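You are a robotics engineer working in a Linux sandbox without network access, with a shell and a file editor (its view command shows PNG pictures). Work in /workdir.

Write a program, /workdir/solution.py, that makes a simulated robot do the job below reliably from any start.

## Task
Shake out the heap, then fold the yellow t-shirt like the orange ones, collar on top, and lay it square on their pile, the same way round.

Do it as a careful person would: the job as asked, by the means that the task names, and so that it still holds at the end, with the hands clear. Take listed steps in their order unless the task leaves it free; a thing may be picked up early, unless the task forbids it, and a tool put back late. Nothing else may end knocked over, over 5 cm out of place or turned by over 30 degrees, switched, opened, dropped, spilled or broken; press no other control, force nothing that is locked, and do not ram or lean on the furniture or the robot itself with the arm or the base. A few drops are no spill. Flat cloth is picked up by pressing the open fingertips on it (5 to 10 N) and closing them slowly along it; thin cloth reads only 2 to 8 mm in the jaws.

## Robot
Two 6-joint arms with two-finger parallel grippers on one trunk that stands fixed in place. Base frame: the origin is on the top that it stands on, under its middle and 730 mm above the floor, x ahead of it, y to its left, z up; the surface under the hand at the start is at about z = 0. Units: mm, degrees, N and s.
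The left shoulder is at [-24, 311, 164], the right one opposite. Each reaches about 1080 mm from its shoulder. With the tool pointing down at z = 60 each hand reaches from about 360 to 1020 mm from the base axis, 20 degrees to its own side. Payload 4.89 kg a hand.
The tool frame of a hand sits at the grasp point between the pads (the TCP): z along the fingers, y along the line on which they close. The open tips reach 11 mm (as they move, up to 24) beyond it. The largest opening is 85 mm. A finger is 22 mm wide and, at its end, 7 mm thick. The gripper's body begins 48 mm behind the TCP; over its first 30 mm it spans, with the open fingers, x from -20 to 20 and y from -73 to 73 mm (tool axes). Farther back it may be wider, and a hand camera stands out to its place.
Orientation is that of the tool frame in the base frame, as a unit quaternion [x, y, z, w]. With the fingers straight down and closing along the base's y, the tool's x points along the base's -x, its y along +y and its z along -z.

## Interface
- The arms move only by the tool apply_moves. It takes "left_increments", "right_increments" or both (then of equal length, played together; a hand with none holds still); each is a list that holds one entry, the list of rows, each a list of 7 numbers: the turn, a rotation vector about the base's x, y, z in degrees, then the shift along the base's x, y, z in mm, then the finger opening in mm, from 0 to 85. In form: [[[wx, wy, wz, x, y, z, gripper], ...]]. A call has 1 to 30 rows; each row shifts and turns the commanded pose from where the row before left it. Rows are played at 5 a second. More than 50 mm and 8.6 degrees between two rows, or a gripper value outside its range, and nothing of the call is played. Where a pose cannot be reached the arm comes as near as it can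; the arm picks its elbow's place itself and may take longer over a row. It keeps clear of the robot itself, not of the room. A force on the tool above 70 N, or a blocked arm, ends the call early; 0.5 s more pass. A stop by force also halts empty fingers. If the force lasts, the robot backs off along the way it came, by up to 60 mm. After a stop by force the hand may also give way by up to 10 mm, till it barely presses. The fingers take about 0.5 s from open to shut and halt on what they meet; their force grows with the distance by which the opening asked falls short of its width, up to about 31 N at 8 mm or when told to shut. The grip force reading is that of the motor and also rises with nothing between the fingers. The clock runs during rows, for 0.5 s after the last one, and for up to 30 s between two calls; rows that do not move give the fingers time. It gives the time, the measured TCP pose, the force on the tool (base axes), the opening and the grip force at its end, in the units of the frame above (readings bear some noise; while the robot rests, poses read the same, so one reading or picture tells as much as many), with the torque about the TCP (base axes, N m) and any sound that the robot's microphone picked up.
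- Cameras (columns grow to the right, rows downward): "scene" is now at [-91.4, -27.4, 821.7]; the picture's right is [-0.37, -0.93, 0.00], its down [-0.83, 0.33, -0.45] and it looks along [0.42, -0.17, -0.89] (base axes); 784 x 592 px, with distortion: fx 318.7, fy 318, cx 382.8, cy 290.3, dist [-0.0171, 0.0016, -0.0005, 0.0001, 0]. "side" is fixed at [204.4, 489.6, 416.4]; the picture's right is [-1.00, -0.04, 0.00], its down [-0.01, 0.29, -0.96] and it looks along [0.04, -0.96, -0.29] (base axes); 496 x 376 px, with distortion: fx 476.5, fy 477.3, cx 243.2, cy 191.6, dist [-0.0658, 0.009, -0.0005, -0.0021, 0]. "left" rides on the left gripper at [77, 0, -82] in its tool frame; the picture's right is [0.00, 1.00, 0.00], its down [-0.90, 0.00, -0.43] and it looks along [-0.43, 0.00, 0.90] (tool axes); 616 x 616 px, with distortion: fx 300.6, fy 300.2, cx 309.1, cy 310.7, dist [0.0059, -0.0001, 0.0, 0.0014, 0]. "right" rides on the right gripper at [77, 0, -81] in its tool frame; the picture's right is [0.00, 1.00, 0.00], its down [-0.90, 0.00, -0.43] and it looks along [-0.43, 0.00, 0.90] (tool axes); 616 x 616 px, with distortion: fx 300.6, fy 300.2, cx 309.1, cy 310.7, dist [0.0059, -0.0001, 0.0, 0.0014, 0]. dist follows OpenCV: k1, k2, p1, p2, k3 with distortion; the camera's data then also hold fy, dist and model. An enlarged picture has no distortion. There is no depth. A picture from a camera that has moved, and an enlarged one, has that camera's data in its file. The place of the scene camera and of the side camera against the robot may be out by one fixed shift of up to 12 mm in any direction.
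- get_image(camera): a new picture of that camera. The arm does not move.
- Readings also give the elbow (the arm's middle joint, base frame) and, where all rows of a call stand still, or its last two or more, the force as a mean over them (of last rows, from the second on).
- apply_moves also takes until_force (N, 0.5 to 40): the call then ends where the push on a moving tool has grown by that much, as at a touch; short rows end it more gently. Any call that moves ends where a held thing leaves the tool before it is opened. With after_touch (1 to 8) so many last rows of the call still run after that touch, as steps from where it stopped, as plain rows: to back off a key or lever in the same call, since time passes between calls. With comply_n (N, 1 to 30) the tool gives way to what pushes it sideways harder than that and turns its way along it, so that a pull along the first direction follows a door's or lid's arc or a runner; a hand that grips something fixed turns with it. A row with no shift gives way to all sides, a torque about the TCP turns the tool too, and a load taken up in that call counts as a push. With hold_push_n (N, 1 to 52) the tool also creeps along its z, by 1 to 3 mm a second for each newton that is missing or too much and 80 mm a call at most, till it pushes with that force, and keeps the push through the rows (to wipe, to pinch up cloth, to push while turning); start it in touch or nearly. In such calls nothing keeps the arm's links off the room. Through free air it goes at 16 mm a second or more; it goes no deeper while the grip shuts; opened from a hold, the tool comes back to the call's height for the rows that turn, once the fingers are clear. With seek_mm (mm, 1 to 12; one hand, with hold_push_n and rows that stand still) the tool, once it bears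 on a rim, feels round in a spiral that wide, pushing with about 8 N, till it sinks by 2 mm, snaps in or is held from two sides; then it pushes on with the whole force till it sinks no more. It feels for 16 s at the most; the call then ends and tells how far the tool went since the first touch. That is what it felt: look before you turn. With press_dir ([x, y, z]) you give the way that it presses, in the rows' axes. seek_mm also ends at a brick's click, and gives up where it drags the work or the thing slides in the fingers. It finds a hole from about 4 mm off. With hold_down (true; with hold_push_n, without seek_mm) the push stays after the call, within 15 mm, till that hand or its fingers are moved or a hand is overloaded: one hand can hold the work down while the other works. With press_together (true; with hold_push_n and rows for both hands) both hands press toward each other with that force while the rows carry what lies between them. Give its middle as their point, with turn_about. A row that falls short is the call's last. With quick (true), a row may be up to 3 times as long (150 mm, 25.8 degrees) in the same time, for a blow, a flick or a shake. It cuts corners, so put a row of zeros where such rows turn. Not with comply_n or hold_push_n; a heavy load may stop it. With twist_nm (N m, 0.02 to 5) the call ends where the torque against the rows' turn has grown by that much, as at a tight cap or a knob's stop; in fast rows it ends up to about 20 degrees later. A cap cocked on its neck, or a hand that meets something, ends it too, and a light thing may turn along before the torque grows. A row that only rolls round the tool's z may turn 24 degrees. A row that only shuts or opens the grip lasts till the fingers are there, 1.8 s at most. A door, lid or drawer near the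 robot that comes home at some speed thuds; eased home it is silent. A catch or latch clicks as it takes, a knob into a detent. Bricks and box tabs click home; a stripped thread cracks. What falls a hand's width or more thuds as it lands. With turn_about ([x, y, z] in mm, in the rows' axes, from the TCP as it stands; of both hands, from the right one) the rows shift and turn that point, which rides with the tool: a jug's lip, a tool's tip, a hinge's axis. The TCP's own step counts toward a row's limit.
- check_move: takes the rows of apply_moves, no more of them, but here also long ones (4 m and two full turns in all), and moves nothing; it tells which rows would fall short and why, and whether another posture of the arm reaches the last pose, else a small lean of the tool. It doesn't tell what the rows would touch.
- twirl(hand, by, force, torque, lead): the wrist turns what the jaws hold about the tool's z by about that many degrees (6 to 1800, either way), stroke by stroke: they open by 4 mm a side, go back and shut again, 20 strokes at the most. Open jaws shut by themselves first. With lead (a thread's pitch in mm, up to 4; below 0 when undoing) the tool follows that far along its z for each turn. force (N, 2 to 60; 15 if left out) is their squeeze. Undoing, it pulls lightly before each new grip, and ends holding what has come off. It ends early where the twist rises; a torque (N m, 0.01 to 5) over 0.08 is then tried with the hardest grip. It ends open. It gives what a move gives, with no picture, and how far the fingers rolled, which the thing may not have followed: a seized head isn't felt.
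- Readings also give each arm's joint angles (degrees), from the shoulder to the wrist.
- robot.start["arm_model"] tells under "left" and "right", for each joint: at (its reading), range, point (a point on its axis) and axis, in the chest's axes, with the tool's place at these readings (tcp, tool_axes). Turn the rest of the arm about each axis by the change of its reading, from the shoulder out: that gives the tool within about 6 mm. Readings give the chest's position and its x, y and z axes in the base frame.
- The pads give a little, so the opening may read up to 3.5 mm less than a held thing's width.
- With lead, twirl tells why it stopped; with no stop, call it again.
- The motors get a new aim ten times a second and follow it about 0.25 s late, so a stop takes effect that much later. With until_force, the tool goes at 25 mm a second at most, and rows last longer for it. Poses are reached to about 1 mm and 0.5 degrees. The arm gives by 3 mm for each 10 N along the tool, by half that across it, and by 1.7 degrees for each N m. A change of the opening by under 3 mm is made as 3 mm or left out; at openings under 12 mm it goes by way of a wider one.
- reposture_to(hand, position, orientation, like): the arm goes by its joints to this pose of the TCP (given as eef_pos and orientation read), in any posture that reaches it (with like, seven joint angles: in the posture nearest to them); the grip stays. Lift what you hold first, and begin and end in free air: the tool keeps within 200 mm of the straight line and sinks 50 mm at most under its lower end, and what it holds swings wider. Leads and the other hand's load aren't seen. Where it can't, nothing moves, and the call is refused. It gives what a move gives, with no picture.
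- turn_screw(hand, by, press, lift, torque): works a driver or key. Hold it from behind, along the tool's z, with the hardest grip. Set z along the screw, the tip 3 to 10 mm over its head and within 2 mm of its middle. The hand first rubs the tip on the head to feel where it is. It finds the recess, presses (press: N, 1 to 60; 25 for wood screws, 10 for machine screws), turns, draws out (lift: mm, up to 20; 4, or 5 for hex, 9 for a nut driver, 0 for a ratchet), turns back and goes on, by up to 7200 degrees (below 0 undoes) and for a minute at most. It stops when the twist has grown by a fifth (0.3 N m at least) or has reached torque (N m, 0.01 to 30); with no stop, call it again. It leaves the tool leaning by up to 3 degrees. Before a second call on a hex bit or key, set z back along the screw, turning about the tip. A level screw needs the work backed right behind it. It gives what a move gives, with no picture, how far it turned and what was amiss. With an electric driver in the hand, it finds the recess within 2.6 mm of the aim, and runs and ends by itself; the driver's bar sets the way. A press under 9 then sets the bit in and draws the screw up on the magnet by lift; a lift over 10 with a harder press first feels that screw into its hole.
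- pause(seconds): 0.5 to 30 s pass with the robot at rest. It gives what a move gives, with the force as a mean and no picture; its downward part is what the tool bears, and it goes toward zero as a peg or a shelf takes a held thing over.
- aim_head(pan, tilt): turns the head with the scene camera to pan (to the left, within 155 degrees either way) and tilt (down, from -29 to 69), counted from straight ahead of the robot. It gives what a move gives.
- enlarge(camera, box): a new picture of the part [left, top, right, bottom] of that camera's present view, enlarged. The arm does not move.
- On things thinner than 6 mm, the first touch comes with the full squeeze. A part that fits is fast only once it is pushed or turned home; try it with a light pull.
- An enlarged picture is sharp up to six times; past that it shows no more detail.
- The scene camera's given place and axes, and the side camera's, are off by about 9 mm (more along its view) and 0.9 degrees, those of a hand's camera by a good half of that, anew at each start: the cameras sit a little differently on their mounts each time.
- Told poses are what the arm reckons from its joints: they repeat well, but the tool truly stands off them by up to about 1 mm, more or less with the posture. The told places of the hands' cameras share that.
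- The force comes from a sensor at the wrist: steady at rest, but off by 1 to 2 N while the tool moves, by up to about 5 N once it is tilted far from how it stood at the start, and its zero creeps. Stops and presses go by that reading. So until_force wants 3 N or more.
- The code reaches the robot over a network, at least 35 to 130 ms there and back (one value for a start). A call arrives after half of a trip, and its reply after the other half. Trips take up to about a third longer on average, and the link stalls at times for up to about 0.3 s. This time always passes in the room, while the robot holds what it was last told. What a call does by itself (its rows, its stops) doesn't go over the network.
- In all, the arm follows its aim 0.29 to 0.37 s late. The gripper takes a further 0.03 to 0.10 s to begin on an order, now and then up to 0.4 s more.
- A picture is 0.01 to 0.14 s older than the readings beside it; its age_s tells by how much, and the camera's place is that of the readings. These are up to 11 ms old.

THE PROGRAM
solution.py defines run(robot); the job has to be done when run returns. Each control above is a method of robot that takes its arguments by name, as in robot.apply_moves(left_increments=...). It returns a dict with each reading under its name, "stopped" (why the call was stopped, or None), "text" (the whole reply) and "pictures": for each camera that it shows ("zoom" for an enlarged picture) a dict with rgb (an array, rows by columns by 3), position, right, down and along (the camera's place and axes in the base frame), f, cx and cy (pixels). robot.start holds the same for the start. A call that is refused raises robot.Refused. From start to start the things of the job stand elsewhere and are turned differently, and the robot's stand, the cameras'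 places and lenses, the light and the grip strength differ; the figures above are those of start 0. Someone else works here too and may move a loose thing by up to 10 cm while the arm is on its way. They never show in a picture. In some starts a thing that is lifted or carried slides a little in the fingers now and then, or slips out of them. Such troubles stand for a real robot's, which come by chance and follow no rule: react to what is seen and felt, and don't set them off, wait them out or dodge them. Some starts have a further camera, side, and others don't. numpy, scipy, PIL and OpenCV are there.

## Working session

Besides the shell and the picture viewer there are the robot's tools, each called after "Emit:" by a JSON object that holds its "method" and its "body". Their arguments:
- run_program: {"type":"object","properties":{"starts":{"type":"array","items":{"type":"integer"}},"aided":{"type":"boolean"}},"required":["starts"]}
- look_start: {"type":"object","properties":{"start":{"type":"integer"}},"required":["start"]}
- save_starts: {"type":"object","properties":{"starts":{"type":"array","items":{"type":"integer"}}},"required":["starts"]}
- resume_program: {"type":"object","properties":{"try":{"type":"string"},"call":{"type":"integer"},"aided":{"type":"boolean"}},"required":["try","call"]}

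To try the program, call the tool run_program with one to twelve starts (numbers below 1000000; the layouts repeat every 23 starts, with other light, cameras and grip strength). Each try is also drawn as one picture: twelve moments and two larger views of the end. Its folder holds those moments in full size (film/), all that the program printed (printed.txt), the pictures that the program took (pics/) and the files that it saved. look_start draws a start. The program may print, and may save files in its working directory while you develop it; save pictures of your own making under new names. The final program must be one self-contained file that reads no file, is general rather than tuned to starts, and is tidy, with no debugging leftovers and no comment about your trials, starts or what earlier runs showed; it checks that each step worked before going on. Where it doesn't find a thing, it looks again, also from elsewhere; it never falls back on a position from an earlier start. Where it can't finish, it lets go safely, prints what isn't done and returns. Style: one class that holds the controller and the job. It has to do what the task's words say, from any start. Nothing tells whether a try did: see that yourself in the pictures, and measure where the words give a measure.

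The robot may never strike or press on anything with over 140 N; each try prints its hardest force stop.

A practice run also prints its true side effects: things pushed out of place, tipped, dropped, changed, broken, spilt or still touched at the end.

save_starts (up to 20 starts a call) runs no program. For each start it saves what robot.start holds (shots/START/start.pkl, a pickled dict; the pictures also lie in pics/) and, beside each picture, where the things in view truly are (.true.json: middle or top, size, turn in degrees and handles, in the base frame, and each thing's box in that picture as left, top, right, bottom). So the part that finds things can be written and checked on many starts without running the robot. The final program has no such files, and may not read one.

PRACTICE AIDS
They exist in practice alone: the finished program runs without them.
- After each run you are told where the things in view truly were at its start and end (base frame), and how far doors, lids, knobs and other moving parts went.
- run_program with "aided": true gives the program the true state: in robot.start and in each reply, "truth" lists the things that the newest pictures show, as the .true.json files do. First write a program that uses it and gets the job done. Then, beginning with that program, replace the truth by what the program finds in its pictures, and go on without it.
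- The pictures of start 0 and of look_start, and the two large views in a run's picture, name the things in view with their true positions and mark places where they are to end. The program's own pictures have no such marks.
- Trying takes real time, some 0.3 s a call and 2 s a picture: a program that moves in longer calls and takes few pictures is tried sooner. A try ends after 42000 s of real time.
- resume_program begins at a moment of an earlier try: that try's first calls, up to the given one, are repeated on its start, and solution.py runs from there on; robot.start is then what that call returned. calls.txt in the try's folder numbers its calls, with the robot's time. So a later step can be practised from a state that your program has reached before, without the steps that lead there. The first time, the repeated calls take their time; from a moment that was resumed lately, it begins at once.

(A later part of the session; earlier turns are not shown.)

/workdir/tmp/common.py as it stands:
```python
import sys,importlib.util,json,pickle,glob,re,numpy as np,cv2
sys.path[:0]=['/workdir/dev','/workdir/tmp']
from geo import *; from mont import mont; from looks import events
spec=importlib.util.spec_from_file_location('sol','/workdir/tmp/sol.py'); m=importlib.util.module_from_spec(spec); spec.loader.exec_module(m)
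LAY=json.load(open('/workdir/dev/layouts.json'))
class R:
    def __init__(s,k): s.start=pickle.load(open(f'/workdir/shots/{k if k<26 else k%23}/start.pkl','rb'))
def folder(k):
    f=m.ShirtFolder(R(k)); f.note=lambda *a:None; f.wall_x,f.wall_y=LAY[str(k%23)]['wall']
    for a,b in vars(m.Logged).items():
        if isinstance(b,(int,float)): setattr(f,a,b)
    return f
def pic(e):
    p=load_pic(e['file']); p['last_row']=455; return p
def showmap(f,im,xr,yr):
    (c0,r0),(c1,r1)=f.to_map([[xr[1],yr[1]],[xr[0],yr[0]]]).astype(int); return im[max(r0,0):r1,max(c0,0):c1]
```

Emit:
{"method": "run_program", "body": {"starts": [93172,195941,114867,128631,125715,205126,200508,126346,138404,166321,112917,137234], "aided": false}}

```text
start 93172: the program ran to its end; ended at 226 s after 88 calls; force stops 0; side effects: none; picture: runs/027_start93172/film.png
truly, at the start (base frame, mm): yellow t-shirt middle [283.0, -87.0, 35.0], its own corners (two of the hem, then the upper outer ends) [[288.0, -6.0, 2.0], [306.0, -82.0, 1.0], [185.0, -103.0, 1.0], [356.0, -26.0, 3.0]], the middle of its top edge [230.0, -178.0, 2.0], 17% lying open; blue shorts middle [502.0, 383.0, 33.0], its own corners (two of the hem, then the upper outer ends) [[554.0, 374.0, 1.0], [549.0, 491.0, 1.0], [441.0, 506.0, 3.0], [414.0, 356.0, 3.0]], the middle of its top edge [485.0, 461.0, 1.0], 18% lying open; folded orange t-shirt middle [219.0, 180.0, 37.0], turned -81.0 degrees
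truly, at the end (base frame, mm): yellow t-shirt middle [210.0, 183.0, 60.0], its own corners (two of the hem, then the upper outer ends) [[314.0, 293.0, 51.0], [314.0, 159.0, 58.0], [271.0, 182.0, 57.0], [270.0, 174.0, 62.0]], the middle of its top edge [331.0, 212.0, 49.0], 30% lying open; folded orange t-shirt middle [219.0, 180.0, 37.0], turned -81.0 degrees; folded orange t-shirt middle [222.0, 178.0, 16.0], turned -83.0 degrees

start 195941: the program ran to its end; ended at 308 s after 118 calls; force stops 0; side effects: none; picture: runs/027_start195941/film.png
truly, at the start (base frame, mm): yellow t-shirt middle [113.0, -169.0, 35.0], its own corners (two of the hem, then the upper outer ends) [[109.0, -250.0, 2.0], [90.0, -174.0, 1.0], [211.0, -152.0, 1.0], [40.0, -230.0, 3.0]], the middle of its top edge [166.0, -78.0, 2.0], 17% lying open
truly, at the end (base frame, mm): yellow t-shirt middle [61.0, 196.0, 59.0], its own corners (two of the hem, then the upper outer ends) [[178.0, 243.0, 55.0], [165.0, 130.0, 56.0], [114.0, 207.0, 52.0], [105.0, 160.0, 60.0]], the middle of its top edge [179.0, 184.0, 50.0], 28% lying open; folded orange t-shirt middle [75.0, 197.0, 37.0], turned -91.0 degrees; folded orange t-shirt middle [73.0, 187.0, 16.0], turned -94.0 degrees

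start 114867: the program ran to its end; ended at 194 s after 82 calls; force stops 0; side effects: none; picture: runs/027_start114867/film.png
truly, at the start (base frame, mm): yellow t-shirt middle [283.0, -137.0, 35.0], its own corners (two of the hem, then the upper outer ends) [[288.0, -56.0, 2.0], [306.0, -132.0, 1.0], [185.0, -153.0, 1.0], [356.0, -76.0, 3.0]], the middle of its top edge [230.0, -228.0, 2.0], 17% lying open
truly, at the end (base frame, mm): yellow t-shirt middle [235.0, 146.0, 60.0], its own corners (two of the hem, then the upper outer ends) [[337.0, 216.0, 58.0], [358.0, 105.0, 56.0], [277.0, 164.0, 56.0], [304.0, 143.0, 72.0]], the middle of its top edge [351.0, 157.0, 53.0], 29% lying open; folded orange t-shirt middle [241.0, 142.0, 37.0], turned -82.0 degrees; folded orange t-shirt middle [243.0, 139.0, 16.0], turned -85.0 degrees

start 128631: the program ran to its end; ended at 149 s after 62 calls; force stops 0; side effects: none; picture: runs/027_start128631/film.png
truly, at the start (base frame, mm): yellow t-shirt middle [283.0, -137.0, 35.0], its own corners (two of the hem, then the upper outer ends) [[288.0, -56.0, 2.0], [306.0, -132.0, 1.0], [185.0, -153.0, 1.0], [356.0, -76.0, 3.0]], the middle of its top edge [230.0, -228.0, 2.0], 17% lying open; blue shorts middle [502.0, 333.0, 33.0], its own corners (two of the hem, then the upper outer ends) [[554.0, 324.0, 1.0], [549.0, 441.0, 1.0], [441.0, 456.0, 3.0], [414.0, 306.0, 3.0]], the middle of its top edge [485.0, 411.0, 1.0], 18% lying open
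truly, at the end (base frame, mm): yellow t-shirt middle [203.0, 196.0, 59.0], its own corners (two of the hem, then the upper outer ends) [[297.0, 234.0, 59.0], [327.0, 128.0, 56.0], [250.0, 230.0, 66.0], [259.0, 207.0, 53.0]], the middle of its top edge [328.0, 199.0, 49.0], 29% lying open; folded orange t-shirt middle [216.0, 193.0, 37.0], turned -87.0 degrees; folded orange t-shirt middle [216.0, 187.0, 16.0], turned -90.0 degrees

start 125715: the program ran to its end; ended at 558 s after 217 calls; force stops 0; side effects: none; picture: runs/027_start125715/film.png
truly, at the start (base frame, mm): yellow t-shirt middle [263.0, -119.0, 35.0], its own corners (two of the hem, then the upper outer ends) [[259.0, -200.0, 2.0], [240.0, -124.0, 1.0], [361.0, -102.0, 1.0], [190.0, -180.0, 3.0]], the middle of its top edge [316.0, -28.0, 2.0], 17% lying open; folded orange t-shirt middle [218.0, 207.0, 37.0], turned -86.0 degrees; blue shorts middle [502.0, 333.0, 33.0], its own corners (two of the hem, then the upper outer ends) [[554.0, 324.0, 1.0], [549.0, 441.0, 1.0], [441.0, 456.0, 3.0], [414.0, 306.0, 3.0]], the middle of its top edge [485.0, 411.0, 1.0], 18% lying open; folded orange t-shirt middle [219.0, 201.0, 16.0], turned -89.0 degrees; laundry board middle [217.0, 200.0, 3.0], turned -87.0 degrees
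truly, at the end (base frame, mm): yellow t-shirt middle [212.0, 208.0, 60.0], its own corners (two of the hem, then the upper outer ends) [[317.0, 291.0, 55.0], [325.0, 196.0, 63.0], [274.0, 214.0, 53.0], [257.0, 179.0, 74.0]], the middle of its top edge [330.0, 220.0, 56.0], 28% lying open; folded orange t-shirt middle [218.0, 207.0, 37.0], turned -86.0 degrees; folded orange t-shirt middle [219.0, 201.0, 16.0], turned -89.0 degrees
Going on from a fresh look: the shirt on the pile is not folded neatly.
Going on from a fresh look: the shirt does not lie square on the pile.
Going on from a fresh look: the right hand holds no cloth.

start 205126: the program ran to its end; ended at 181 s after 72 calls; force stops 0; side effects: none; picture: runs/027_start205126/film.png
truly, at the start (base frame, mm): yellow t-shirt middle [283.0, -137.0, 35.0], its own corners (two of the hem, then the upper outer ends) [[288.0, -56.0, 2.0], [306.0, -132.0, 1.0], [185.0, -153.0, 1.0], [356.0, -76.0, 3.0]], the middle of its top edge [230.0, -228.0, 2.0], 17% lying open; folded orange t-shirt middle [237.0, 152.0, 37.0], turned -88.0 degrees; folded orange t-shirt middle [235.0, 144.0, 16.0], turned -91.0 degrees; laundry board middle [236.0, 145.0, 3.0], turned -89.0 degrees
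truly, at the end (base frame, mm): yellow t-shirt middle [227.0, 156.0, 62.0], its own corners (two of the hem, then the upper outer ends) [[335.0, 226.0, 55.0], [325.0, 139.0, 55.0], [281.0, 156.0, 53.0], [263.0, 109.0, 78.0]], the middle of its top edge [341.0, 156.0, 51.0], 27% lying open; folded orange t-shirt middle [237.0, 152.0, 37.0], turned -88.0 degrees; folded orange t-shirt middle [235.0, 144.0, 16.0], turned -91.0 degrees

start 200508: the program ran to its end; ended at 307 s after 124 calls; force stops 0; side effects: none; picture: runs/027_start200508/film.png
truly, at the start (base frame, mm): yellow t-shirt middle [263.0, -119.0, 35.0], its own corners (two of the hem, then the upper outer ends) [[259.0, -200.0, 2.0], [240.0, -124.0, 1.0], [361.0, -102.0, 1.0], [190.0, -180.0, 3.0]], the middle of its top edge [316.0, -28.0, 2.0], 17% lying open; folded orange t-shirt middle [236.0, 183.0, 37.0], turned -96.0 degrees; folded orange t-shirt middle [233.0, 170.0, 16.0], turned -99.0 degrees; laundry board middle [234.0, 177.0, 3.0], turned -97.0 degrees; blue shorts middle [502.0, 333.0, 33.0], its own corners (two of the hem, then the upper outer ends) [[554.0, 324.0, 1.0], [549.0, 441.0, 1.0], [441.0, 456.0, 3.0], [414.0, 306.0, 3.0]], the middle of its top edge [485.0, 411.0, 1.0], 18% lying open
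truly, at the end (base frame, mm): yellow t-shirt middle [229.0, 189.0, 62.0], its own corners (two of the hem, then the upper outer ends) [[336.0, 242.0, 60.0], [331.0, 87.0, 58.0], [286.0, 223.0, 74.0], [288.0, 201.0, 53.0]], the middle of its top edge [348.0, 181.0, 51.0], 28% lying open; folded orange t-shirt middle [236.0, 183.0, 37.0], turned -96.0 degrees; folded orange t-shirt middle [233.0, 170.0, 16.0], turned -99.0 degrees

start 126346: the program ran to its end; ended at 217 s after 88 calls; force stops 0; side effects: none; picture: runs/027_start126346/film.png
truly, at the start (base frame, mm): yellow t-shirt middle [263.0, -119.0, 35.0], its own corners (two of the hem, then the upper outer ends) [[259.0, -200.0, 2.0], [240.0, -124.0, 1.0], [361.0, -102.0, 1.0], [190.0, -180.0, 3.0]], the middle of its top edge [316.0, -28.0, 2.0], 17% lying open; folded orange t-shirt middle [207.0, 169.0, 37.0], turned -87.0 degrees; folded orange t-shirt middle [206.0, 163.0, 16.0], turned -90.0 degrees
truly, at the end (base frame, mm): yellow t-shirt middle [201.0, 175.0, 61.0], its own corners (two of the hem, then the upper outer ends) [[310.0, 214.0, 56.0], [317.0, 120.0, 54.0], [234.0, 211.0, 64.0], [234.0, 165.0, 60.0]], the middle of its top edge [324.0, 178.0, 50.0], 28% lying open; folded orange t-shirt middle [207.0, 169.0, 37.0], turned -87.0 degrees; folded orange t-shirt middle [206.0, 163.0, 16.0], turned -90.0 degrees

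start 138404: the program ran to its end; ended at 171 s after 74 calls; force stops 0; side effects: none; picture: runs/027_start138404/film.png
truly, at the start (base frame, mm): yellow t-shirt middle [233.0, -87.0, 35.0], its own corners (two of the hem, then the upper outer ends) [[238.0, -6.0, 2.0], [256.0, -82.0, 1.0], [135.0, -104.0, 1.0], [306.0, -26.0, 3.0]], the middle of its top edge [180.0, -178.0, 2.0], 17% lying open
truly, at the end (base frame, mm): yellow t-shirt middle [141.0, 211.0, 62.0], its own corners (two of the hem, then the upper outer ends) [[255.0, 269.0, 57.0], [246.0, 183.0, 52.0], [198.0, 256.0, 56.0], [182.0, 161.0, 74.0]], the middle of its top edge [260.0, 229.0, 49.0], 27% lying open; folded orange t-shirt middle [146.0, 211.0, 37.0], turned -86.0 degrees; folded orange t-shirt middle [147.0, 205.0, 16.0], turned -89.0 degrees

start 166321: the program ran to its end; ended at 285 s after 109 calls; force stops 0; side effects: none; picture: runs/027_start166321/film.png
truly, at the start (base frame, mm): yellow t-shirt middle [263.0, -119.0, 35.0], its own corners (two of the hem, then the upper outer ends) [[259.0, -200.0, 2.0], [240.0, -124.0, 1.0], [361.0, -102.0, 1.0], [190.0, -180.0, 3.0]], the middle of its top edge [316.0, -28.0, 2.0], 17% lying open; blue shorts middle [502.0, 333.0, 33.0], its own corners (two of the hem, then the upper outer ends) [[554.0, 324.0, 1.0], [549.0, 441.0, 1.0], [441.0, 456.0, 3.0], [414.0, 306.0, 3.0]], the middle of its top edge [485.0, 411.0, 1.0], 18% lying open
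truly, at the end (base frame, mm): yellow t-shirt middle [223.0, 228.0, 61.0], its own corners (two of the hem, then the upper outer ends) [[315.0, 246.0, 56.0], [328.0, 151.0, 53.0], [287.0, 261.0, 62.0], [270.0, 210.0, 54.0]], the middle of its top edge [353.0, 224.0, 45.0], 29% lying open; folded orange t-shirt middle [230.0, 216.0, 37.0], turned -94.0 degrees; folded orange t-shirt middle [227.0, 204.0, 16.0], turned -97.0 degrees

start 112917: the program ran to its end; ended at 214 s after 87 calls; force stops 0; side effects: none; picture: runs/027_start112917/film.png
truly, at the start (base frame, mm): yellow t-shirt middle [283.0, -137.0, 35.0], its own corners (two of the hem, then the upper outer ends) [[288.0, -56.0, 2.0], [306.0, -132.0, 1.0], [185.0, -153.0, 1.0], [356.0, -76.0, 3.0]], the middle of its top edge [230.0, -228.0, 2.0], 17% lying open; folded orange t-shirt middle [244.0, 128.0, 37.0], turned -90.0 degrees; folded orange t-shirt middle [242.0, 119.0, 16.0], turned -93.0 degrees; laundry board middle [243.0, 121.0, 3.0], turned -91.0 degrees; blue shorts middle [502.0, 333.0, 33.0], its own corners (two of the hem, then the upper outer ends) [[554.0, 324.0, 1.0], [549.0, 441.0, 1.0], [441.0, 456.0, 3.0], [414.0, 306.0, 3.0]], the middle of its top edge [485.0, 411.0, 1.0], 18% lying open
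truly, at the end (base frame, mm): yellow t-shirt middle [235.0, 130.0, 60.0], its own corners (two of the hem, then the upper outer ends) [[337.0, 167.0, 58.0], [354.0, 74.0, 54.0], [274.0, 177.0, 80.0], [298.0, 142.0, 59.0]], the middle of its top edge [355.0, 125.0, 52.0], 28% lying open; folded orange t-shirt middle [244.0, 128.0, 37.0], turned -90.0 degrees; folded orange t-shirt middle [242.0, 119.0, 16.0], turned -93.0 degrees

start 137234: the program ran to its end; ended at 480 s after 190 calls; force stops 0; side effects: none; picture: runs/027_start137234/film.png
truly, at the start (base frame, mm): yellow t-shirt middle [283.0, -137.0, 35.0], its own corners (two of the hem, then the upper outer ends) [[288.0, -56.0, 2.0], [306.0, -132.0, 1.0], [185.0, -153.0, 1.0], [356.0, -76.0, 3.0]], the middle of its top edge [230.0, -228.0, 2.0], 17% lying open; folded orange t-shirt middle [225.0, 174.0, 37.0], turned -89.0 degrees; folded orange t-shirt middle [222.0, 166.0, 16.0], turned -92.0 degrees; laundry board middle [224.0, 167.0, 3.0], turned -91.0 degrees
truly, at the end (base frame, mm): yellow t-shirt middle [214.0, 181.0, 60.0], its own corners (two of the hem, then the upper outer ends) [[311.0, 226.0, 57.0], [329.0, 89.0, 60.0], [265.0, 183.0, 71.0], [274.0, 185.0, 53.0]], the middle of its top edge [339.0, 175.0, 49.0], 29% lying open; folded orange t-shirt middle [225.0, 174.0, 37.0], turned -89.0 degrees; folded orange t-shirt middle [222.0, 166.0, 16.0], turned -92.0 degrees
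```

```bash
cd /workdir; ls runs | grep 027; cat tmp/truth026.json; cat tmp/e26.py; cat tmp/endcrop.py; for d in runs/027_*; do echo == $d; cat $d/printed.txt; done
```

```text
026_start40273
027_start112917
027_start114867
027_start125715
027_start126346
027_start128631
027_start137234
027_start138404
027_start166321
027_start195941
027_start200508
027_start205126
027_start93172
{"64206":[147,211,-86,139,225,262,236],"78387":[232,190,-90,223,192,342,190],"65104":[267,136,-91,260,135,374,130],"48870":[135,210,-94,124,206,240,196],
"49791":[146,212,-86,138,212,254,217],"40273":[248,127,-88,246,128,361,128],"26103":[160,201,-91,153,211,275,207],"35521":[226,205,-75,221,207,339,230],
"25219":[140,208,-86,128,206,241,211],"31488":[68,198,-92,49,202,164,179],"80552":[192,220,-90,177,227,297,218],"54903":[274,109,-88,265,110,383,116]}
"""end packets of an unaided run in the true pile frame; camera aligned from the run's own survey pictures"""
from common import *
run=sys.argv[1]; T=json.load(open(f'/workdir/tmp/truth{run}.json')); ims=[];lab=[]
for s,(px,py,yaw,mx,my,nx,ny) in T.items():
    d=f'/workdir/runs/{run}_start{s}'; k=int(s)
    f=m.ShirtFolder(R(k)); f.wall_x,f.wall_y=LAY[str(k%23)]['wall']
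    files=[x for x in sorted(glob.glob(d+'/pics/*_left.png')) if '/000_' not in x]
    P=[load_pic(x) for x in files[:6]]; c,a=np.array([px,py],float),yaw+90.
    # the two opposite views of the pile
    yaws=[m.heading(p['right'])-90 for p in P]; i=[j for j in range(len(P)-1) if abs(abs(m.wrap(yaws[j]-yaws[j+1]))-180)<15][0]
    V=[cv2.getRectSubPix((lambda l:l[...,0]-l[...,2])(f.top_view(P[j],35.)[0]),(z,z),tuple(f.to_map(c))) for j,z in((i,150),(i+1,120))]
    _,like,_,at=cv2.minMaxLoc(cv2.matchTemplate(*V,cv2.TM_CCOEFF_NORMED)); err=m.turned(yaws[i])@(f.to_table(at)-f.to_table([15,15]))/2
    p=load_pic(files[-1]); p['position']=p['position']-[*err,0]; p['last_row']=455
    Z=66.; shirt=f.find_shirt(p,Z); body=f.largest(f.morph(shirt.mask,cv2.MORPH_OPEN,11)); shirt=shirt._replace(mask=f.largest(shirt.mask&f.morph(body,cv2.MORPH_DILATE,7)))
    L=(f.outline(shirt.mask)-c)@m.turned(a).T; beyond=np.stack([-L.min(0),L.max(0)])-[122,107.5]; b=f.measure(shirt,a)
    r=lambda v:np.round(v).astype(int).tolist(); fr=lambda x,y:r((np.array([x,y])-c)@m.turned(a).T)
    print(s,'ends',r(beyond[:,0]),'sides',r(beyond[:,1]),'size-pile',r(beyond.sum(0)),'box-pile',r(b.size-[244,215]),'jut',r(b.jutting),'collar',r(b.collar),'turn',r(b.angle-a),'| true middle',fr(mx,my),'neck',fr(nx,ny),'cam',r(err))
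    S=0.7; u,v=np.meshgrid(np.arange(165,-165,-S),np.arange(165,-165,-S),indexing='ij')
    x,y=f.project(p,np.dstack([c+np.stack([u,v],-1)@m.turned(a),np.full(u.shape,Z)])); im=cv2.remap(p['rgb'],x,y,cv2.INTER_CUBIC)[:,:,::-1].copy()
    q=lambda u,v:(int((165-v)/S),int((165-u)/S))
    for g,col in((0,(255,255,0)),(25,(0,0,255))): cv2.rectangle(im,q(122+g,107.5+g),q(-122-g,-107.5-g),col,1)
    ims.append(im); lab.append(s)
mont(ims,'/workdir/tmp/m1.png',4,460,lab)
import sys,glob,numpy as np,cv2
from PIL import Image,ImageDraw
run=sys.argv[1]; starts=sys.argv[2:]
tiles=[]
for s in starts:
    im=np.array(Image.open(f'runs/{run}_start{s}/film.png').convert('RGB'))
    sub=im[600:1000,55:585]
    f=sub.astype(float)+6
    red=np.log(f[...,0]/f[...,1]); blue=np.log(f[...,1]/f[...,2])
    y=((blue-1.5*red)>0.35)&(blue>0.55)
    y=cv2.morphologyEx(y.astype(np.uint8),cv2.MORPH_OPEN,np.ones((7,7)))
    n,l,st,c=cv2.connectedComponentsWithStats(y)
    k=1+np.argmax(st[1:,4]); cx,cy=c[k]
    crop=cv2.getRectSubPix(sub,(150,150),(float(cx),float(cy)))
    t=Image.fromarray(crop).resize((450,450),Image.LANCZOS); ImageDraw.Draw(t).text((4,4),s,fill=(255,255,255)); tiles.append(np.array(t))
while len(tiles)%4: tiles.append(np.zeros_like(tiles[0]))
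Image.fromarray(np.vstack([np.hstack(tiles[i:i+4]) for i in range(0,len(tiles),4)])).save('tmp/ends.png')
== runs/027_start112917
== runs/027_start114867
== runs/027_start125715
Going on from a fresh look: the shirt on the pile is not folded neatly.
Going on from a fresh look: the shirt does not lie square on the pile.
Going on from a fresh look: the right hand holds no cloth.
== runs/027_start126346
== runs/027_start128631
== runs/027_start137234
== runs/027_start138404
== runs/027_start166321
== runs/027_start195941
== runs/027_start200508
== runs/027_start205126
== runs/027_start93172
```

```bash
cd /workdir; cat > tmp/truth027.json <<'E'
{"93172":[219,180,-81,210,183,331,212],"195941":[75,197,-91,61,196,179,184],"114867":[241,142,-82,235,146,351,157],"128631":[216,193,-87,203,196,328,199],
"125715":[218,207,-86,212,208,330,220],"205126":[237,152,-88,227,156,341,156],"200508":[236,183,-96,229,189,348,181],"126346":[207,169,-87,201,175,324,178],
"138404":[146,211,-86,141,211,260,229],"166321":[230,216,-94,223,228,353,224],"112917":[244,128,-90,235,130,355,125],"137234":[225,174,-89,214,181,339,175]}
E
cd tmp; python3 e26.py 027; cd ..; python3 tmp/endcrop.py 027 93172 195941 114867 128631 125715 205126 200508 126346 138404 166321 112917 137234
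```

```text
93172 ends [5, -1] sides [-2, 21] size-pile [4, 20] box-pile [-12, 3] jut [15, 8] collar 2 turn 2 | true middle [-8, 4] neck [116, 14] cam [-4, 1]
195941 ends [9, 2] sides [7, 1] size-pile [11, 8] box-pile [-7, -4] jut [14, 8] collar 11 turn -2 | true middle [-14, -1] neck [104, -11] cam [-6, 5]
114867 ends [-2, 2] sides [5, 16] size-pile [0, 20] box-pile [-15, 2] jut [13, 11] collar 4 turn 0 | true middle [-5, 5] neck [111, 0] cam [2, 5]
128631 ends [5, 3] sides [8, 5] size-pile [8, 13] box-pile [-12, -5] jut [15, 11] collar 2 turn 1 | true middle [-13, 4] neck [112, 0] cam [3, -2]
125715 ends [0, 7] sides [-5, 13] size-pile [7, 7] box-pile [-10, -11] jut [12, 12] collar 6 turn 4 | true middle [-6, 1] neck [113, 5] cam [-1, 4]
205126 ends [3, -5] sides [-8, -5] size-pile [-2, -14] box-pile [-14, -23] jut [10, 5] collar 5 turn 0 | true middle [-10, 4] neck [104, 0] cam [2, -1]
200508 ends [3, 5] sides [-5, 2] size-pile [8, -2] box-pile [-11, -11] jut [13, 5] collar 1 turn 2 | true middle [-8, 5] neck [112, 10] cam [-2, 1]
126346 ends [0, 4] sides [-3, 9] size-pile [4, 6] box-pile [-11, -7] jut [13, 10] collar 2 turn -2 | true middle [-6, 6] neck [117, 3] cam [-1, -4]
138404 ends [-4, 4] sides [-6, -8] size-pile [0, -14] box-pile [-17, -27] jut [12, 8] collar 12 turn -2 | true middle [-5, 0] neck [115, 10] cam [13, -5]
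166321 ends [2, 9] sides [-7, 20] size-pile [11, 13] box-pile [-6, 1] jut [12, 8] collar 1 turn 0 | true middle [-8, 11] neck [122, 17] cam [4, -3]
112917 ends [2, 6] sides [0, -2] size-pile [8, -1] box-pile [-10, -9] jut [16, 4] collar 7 turn 0 | true middle [-9, 2] neck [111, -3] cam [-7, -3]
137234 ends [2, 2] sides [-1, 2] size-pile [4, 1] box-pile [-8, -7] jut [10, 6] collar 20 turn -1 | true middle [-11, 7] neck [114, -1] cam [2, -2]
```

View /workdir/tmp/m1.png

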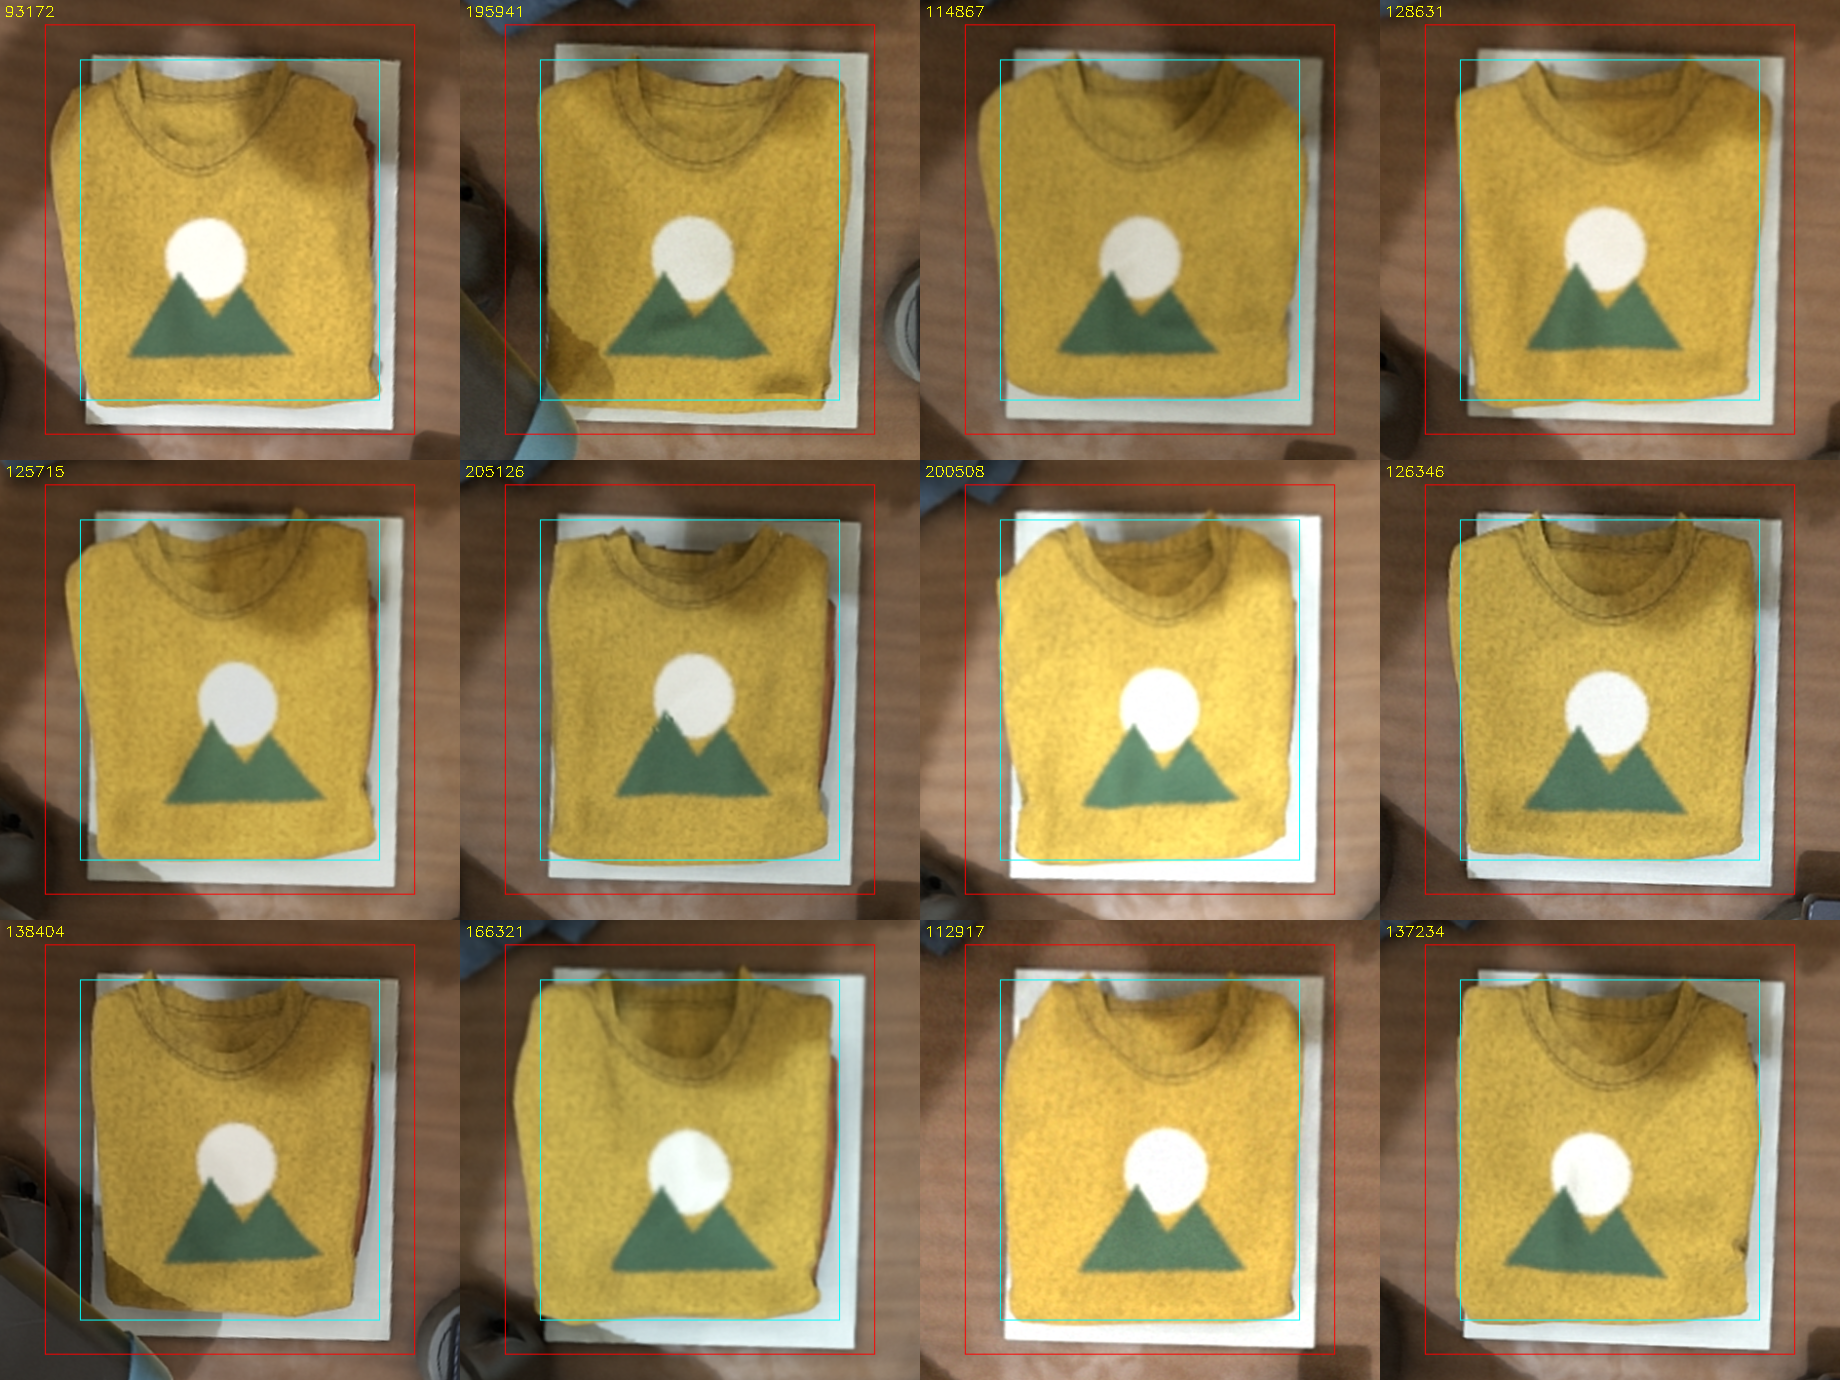

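View /workdir/tmp/ends.png

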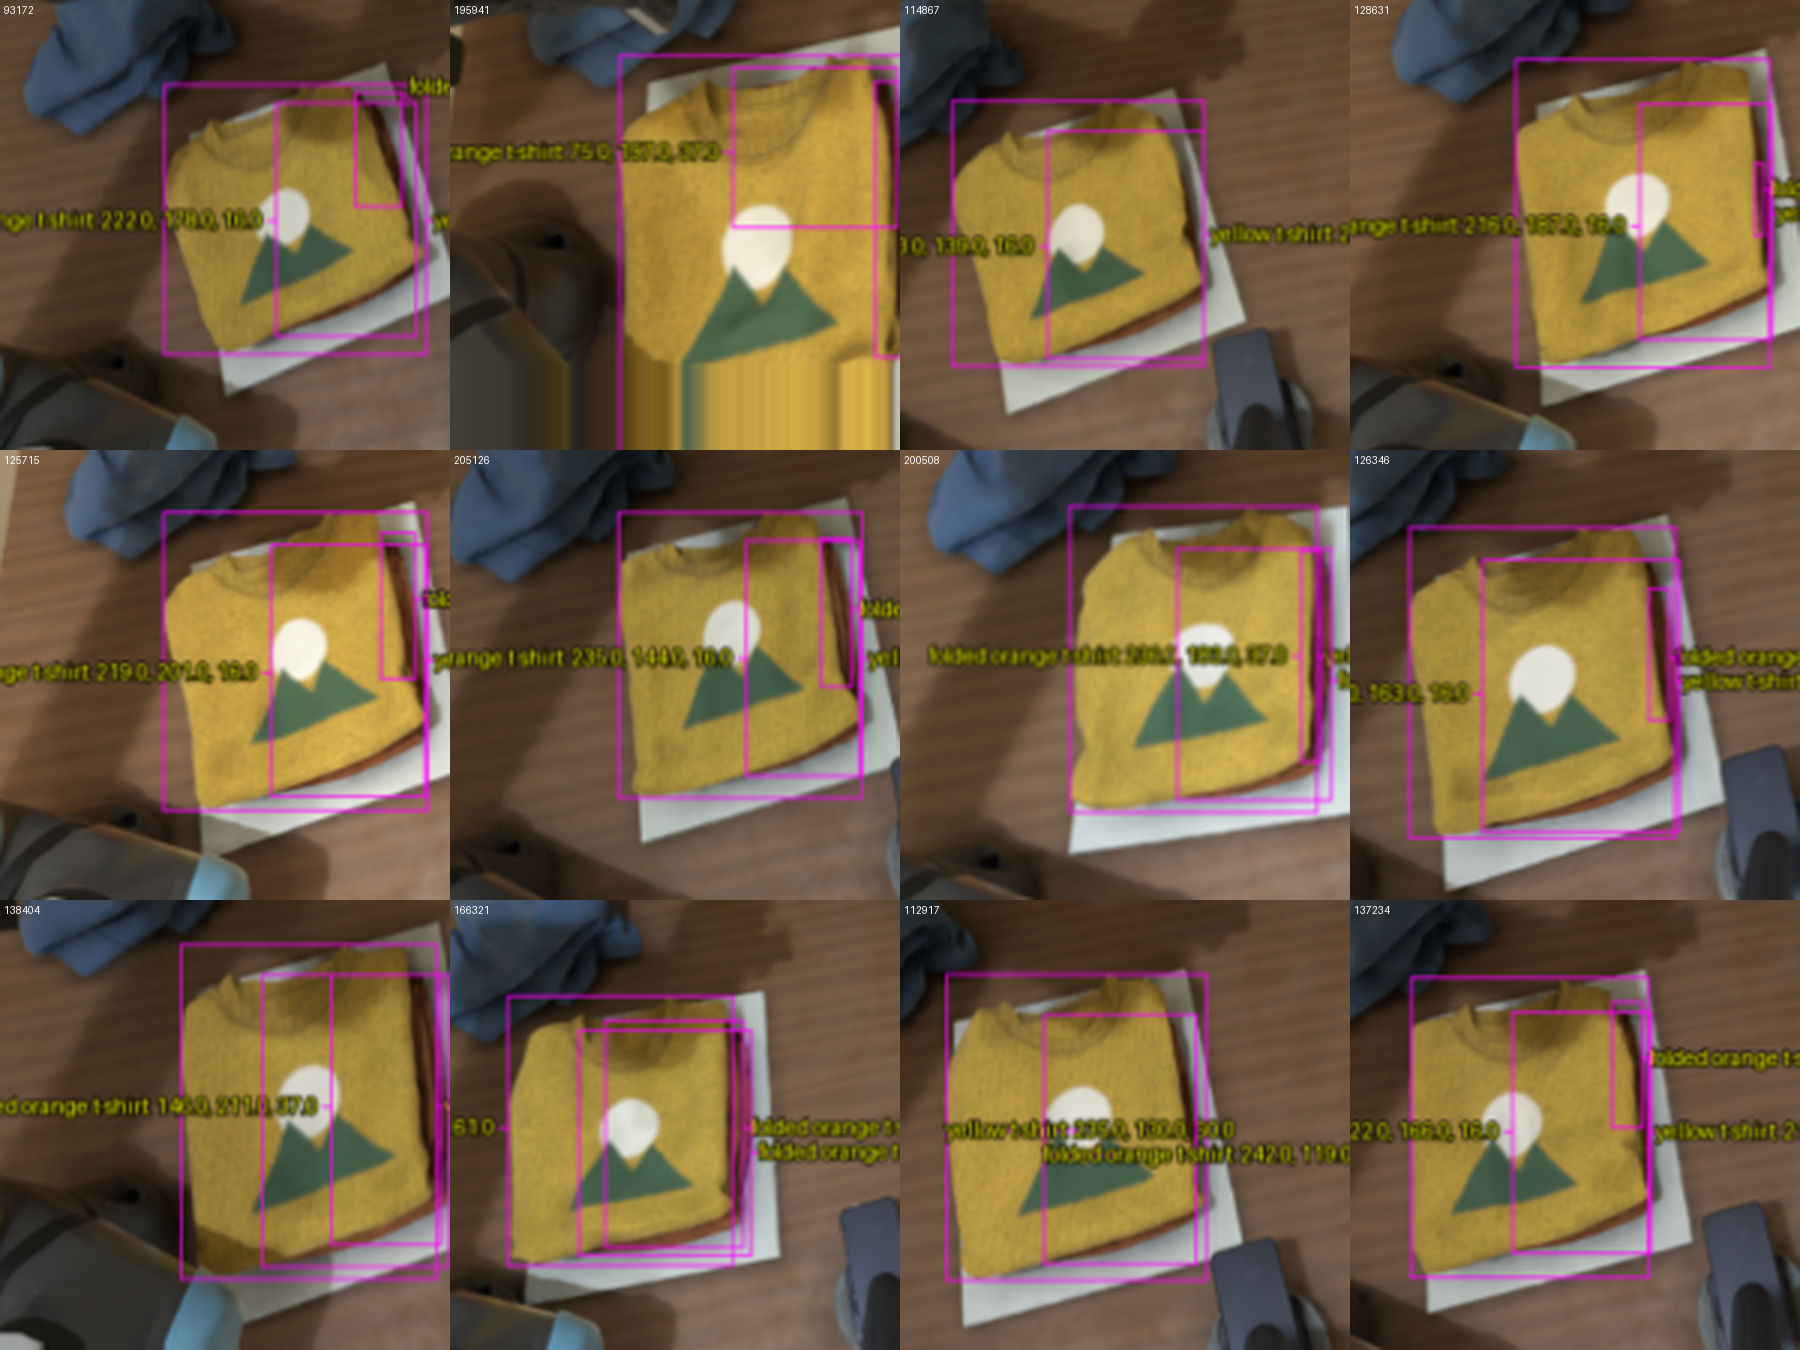

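```bash
cd /workdir; grep -n "def measure" -A32 solution.py; grep -n "holds no cloth" -B22 -A6 solution.py | head -120; cat tmp/t26.py; cut -c1-220 runs/027_start125715/calls.txt | sed -n 1,230p | awk 'NR>60' | cut -c1-150
```

```text
1019:    def measure(self, shirt, guess):
1020-        """The box round a folded shirt whose collar end points about this way; None unless the collar is on top."""
1021-        if shirt.sun is None:
1022-            return None
1023-        middle, angle, size = self.fit_box(shirt.mask, guess)
1024-        axes = self.frame(middle, angle)[1]
1025-        tips = [self.collar_tip(shirt, axes, side) for side in (-1, 1)]
1026-        if any(tip is None for tip in tips):
1027-            return None
1028-        jutting = np.abs((self.outline(shirt.mask) - middle) @ turned(angle).T).max(0) - size / 2
1029-        return Box(middle, angle, size, jutting, abs((np.mean(tips, 0) - middle) @ axes[0]))
1030-
1031-    def is_neat(self, strip):
1032-        """Whether a shirt with its sides folded under is fit for the pile; less is asked after each refolding."""
1033-        size = [LENGTH - 8, self.fold_plan()[1] - 17]
1034-        faults = np.array([*np.abs(strip.size - size), *strip.jutting, strip.collar])
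1035-        return (faults < np.multiply([30, 14, 26, 15, 16], 1 + 0.2 * self.refolds)).all()
1036-
1037-    def unfold(self, mask, strip):
1038-        """Take a badly folded shirt by the corners of its far side and spread it out again."""
1039-        across = (self.map_xy - strip.middle) @ direction(strip.angle + 90)
1040-        edge = self.outline(mask & (np.abs(across) < strip.size[1] / 2))        # without flaps that jut out
1041-        outs = {hand: direction(strip.angle + 90 + 45 * SIDE[hand]) for hand in HANDS}
1042-        self.refolds += 1
1043-        self.pinch({hand: self.corner_grasp(edge[(edge @ out).argmax()], out) for hand, out in outs.items()})
1044-        self.spread(self.work_y(), 480, lambda: 1)
1045-
1046-    # ---------------------------------------------------------------- stacking
1047-
1048-    def way_to_pile(self, waist, line, span, length):
1049-        """The bars that lift the shirt by its waist, turn it and lay it on the pile from the collar end."""
1050-        middle, angle, _ = self.pile
1051-        ahead, drop, inward = direction(angle), length / 2 - WAIST_PLEAT, INWARD
490-    def over_pile(self, place):
491-        return np.linalg.norm(place - self.pile[0]) < 165
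492-
493-    def pinch(self, grasps, height=0.0, opening=OPENING, clearance=110.0, push=7.0):
494-        """Press the open fingertips on the cloth at each hand's place and shut them slowly along it."""
495-        if any(self.over_pile(grasp.place) for grasp in grasps.values()):
496-            height = PILE_TOP + 20
497-        self.approach(grasps, height, opening, clearance)
498-        rows = np.zeros((4 + round(height / 3.5), 7))
499-        rows[:, 6] = opening
500-        gaps = np.linspace(opening, 12, round(opening / 8))[1:]
501-        closing = [[0, 0, 0, 0.6 * (-1) ** i, 0, 0, gap] for i, gap in enumerate(gaps)]
502-        self.play({h: np.vstack([rows, closing]) for h in grasps}, hold_push_n=push)
503-        self.play({h: np.array([[0, 0, 0, 0, 0, 0, 0], [0, 0, 0, 0, 0, 12, 0]], float) for h in grasps})
504-        self.check_hold(*grasps)
505-
506-    def holds(self, hand):
507-        return self.grip[hand] == 0 and 1.0 < self.gap(hand) < 30
508-
509-    def check_hold(self, *hands):
510-        for hand in hands:
511-            if not self.holds(hand):
512:                raise Trouble(f"the {hand} hand holds no cloth")
513-
514-    # ---------------------------------------------------------------- the room
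515-
516-    def table_edge(self, pictures, axis, sign, across):
517-        """Where the wood ends and a wall begins, along a base axis."""
518-        scores = []
"""every look from above in an unaided run"""
from common import *
run=sys.argv[1]; ims=[];lab=[]
for s in sys.argv[2:]:
    for x in sorted(glob.glob(f'/workdir/runs/{run}_start{s}/pics/*.png')):
        if '/000_' in x or 'scene' in x: continue
        p=load_pic(x); pos=p['position']; wx,wy=LAY[str(int(s)%23)]['wall']
        if 'right' in x and abs(pos[1]-wy-400)<30 and abs(pos[0]-(wx-327))<60: ims.append(ortho(p,4,(wx-520,wx+20),(wy,wy+780),2.4)); lab.append(s+' '+x.split('/')[-1][:3])
        elif 'left' in x and pos[1]>40:
            im=ortho(p,60,(pos[0]-150,pos[0]+210),(pos[1]-220,pos[1]+300),1.6); h=cv2.cvtColor(im,cv2.COLOR_BGR2HSV)[60:170,100:220]
            if ((h[...,0]>17)&(h[...,0]<35)&(h[...,1]>120)).mean()>0.4: ims.append(im); lab.append(s+' pile '+x.split('/')[-1][:3])
mont(ims,'/workdir/tmp/m1.png',6,320,lab)
61 145.6 s apply_moves
62 148.1 s apply_moves
63 150.3 s apply_moves
64 152.4 s apply_moves
65 152.5 s get_image
66 156.7 s apply_moves
67 159.7 s apply_moves
68 159.7 s get_image
69 159.8 s get_image
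70 162.3 s apply_moves
71 165.2 s apply_moves
72 171.1 s apply_moves
73 172.6 s apply_moves
74 175.0 s apply_moves
75 179.6 s apply_moves
76 182.5 s apply_moves
77 182.5 s get_image
78 182.6 s get_image
79 185.6 s apply_moves
80 189.1 s apply_moves
81 190.4 s apply_moves
82 195.4 s apply_moves
83 198.2 s apply_moves
84 202.3 s apply_moves
85 205.2 s apply_moves
86 205.2 s get_image
87 206.2 s apply_moves
88 206.2 s get_image
89 206.3 s get_image
90 207.6 s apply_moves
91 209.9 s apply_moves
92 216.1 s apply_moves
93 217.8 s apply_moves
94 226.0 s apply_moves
95 226.9 s apply_moves
96 226.9 s get_image
97 229.6 s apply_moves
98 232.7 s apply_moves
99 233.9 s apply_moves
100 236.0 s apply_moves
101 238.9 s apply_moves
102 243.1 s apply_moves
103 246.9 s apply_moves
104 246.9 s get_image
105 247.0 s get_image
106 249.9 s apply_moves
107 253.0 s apply_moves
108 258.9 s apply_moves
109 267.0 s apply_moves
110 267.0 s get_image
111 269.8 s apply_moves
112 272.5 s apply_moves
113 274.2 s apply_moves
114 276.9 s apply_moves
115 281.1 s apply_moves
116 285.1 s apply_moves
117 287.7 s apply_moves
118 287.8 s get_image
119 287.9 s get_image
120 290.9 s apply_moves
121 293.4 s apply_moves
122 295.0 s apply_moves
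123 297.3 s apply_moves
124 300.1 s apply_moves
125 300.1 s get_image
126 304.4 s apply_moves
127 308.1 s apply_moves
128 308.1 s get_image
129 308.2 s get_image
130 311.5 s apply_moves
131 314.6 s apply_moves
132 320.5 s apply_moves
133 322.1 s apply_moves
134 324.3 s apply_moves
135 329.9 s apply_moves
136 332.9 s apply_moves
137 332.9 s get_image
138 333.0 s get_image
139 336.7 s apply_moves
140 340.8 s apply_moves
141 346.7 s apply_moves
142 351.7 s apply_moves
143 354.6 s apply_moves
144 358.6 s apply_moves
145 362.9 s apply_moves
146 363.0 s get_image
147 364.1 s apply_moves
148 364.1 s get_image
149 364.2 s get_image
150 365.6 s apply_moves
151 367.9 s apply_moves
152 374.8 s apply_moves
153 380.7 s apply_moves
154 388.1 s apply_moves
155 389.9 s apply_moves
156 389.9 s get_image
157 393.0 s apply_moves
158 396.5 s apply_moves
159 398.4 s apply_moves
160 400.3 s apply_moves
161 404.4 s apply_moves
162 407.9 s apply_moves
163 410.9 s apply_moves
164 414.7 s apply_moves
165 414.7 s get_image
166 414.9 s get_image
167 416.9 s apply_moves
168 420.0 s apply_moves
169 425.9 s apply_moves
170 432.7 s apply_moves
171 432.7 s get_image
172 435.8 s apply_moves
173 438.4 s apply_moves
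174 444.3 s apply_moves
175 447.0 s apply_moves
176 451.0 s apply_moves
177 455.0 s apply_moves
178 457.7 s apply_moves
179 457.7 s get_image
180 457.8 s get_image
181 460.8 s apply_moves
182 463.9 s apply_moves
183 470.4 s apply_moves
184 472.6 s apply_moves
185 474.5 s apply_moves
186 474.5 s get_image
187 479.8 s apply_moves
188 482.5 s apply_moves
189 482.6 s get_image
190 482.7 s get_image
191 484.8 s apply_moves
192 487.9 s apply_moves
193 493.8 s apply_moves
194 495.9 s apply_moves
195 498.0 s apply_moves
196 498.0 s get_image
197 503.3 s apply_moves
198 506.8 s apply_moves
199 506.8 s get_image
200 506.9 s get_image
201 510.1 s apply_moves
202 512.5 s apply_moves
203 518.4 s apply_moves
204 520.1 s apply_moves
205 522.3 s apply_moves
206 526.9 s apply_moves
207 530.1 s apply_moves
208 530.1 s get_image
209 530.2 s get_image
210 533.3 s apply_moves
211 537.2 s apply_moves
212 543.1 s apply_moves
213 548.1 s apply_moves
214 550.9 s apply_moves
215 554.8 s apply_moves
216 557.6 s apply_moves
217 557.6 s get_image
```

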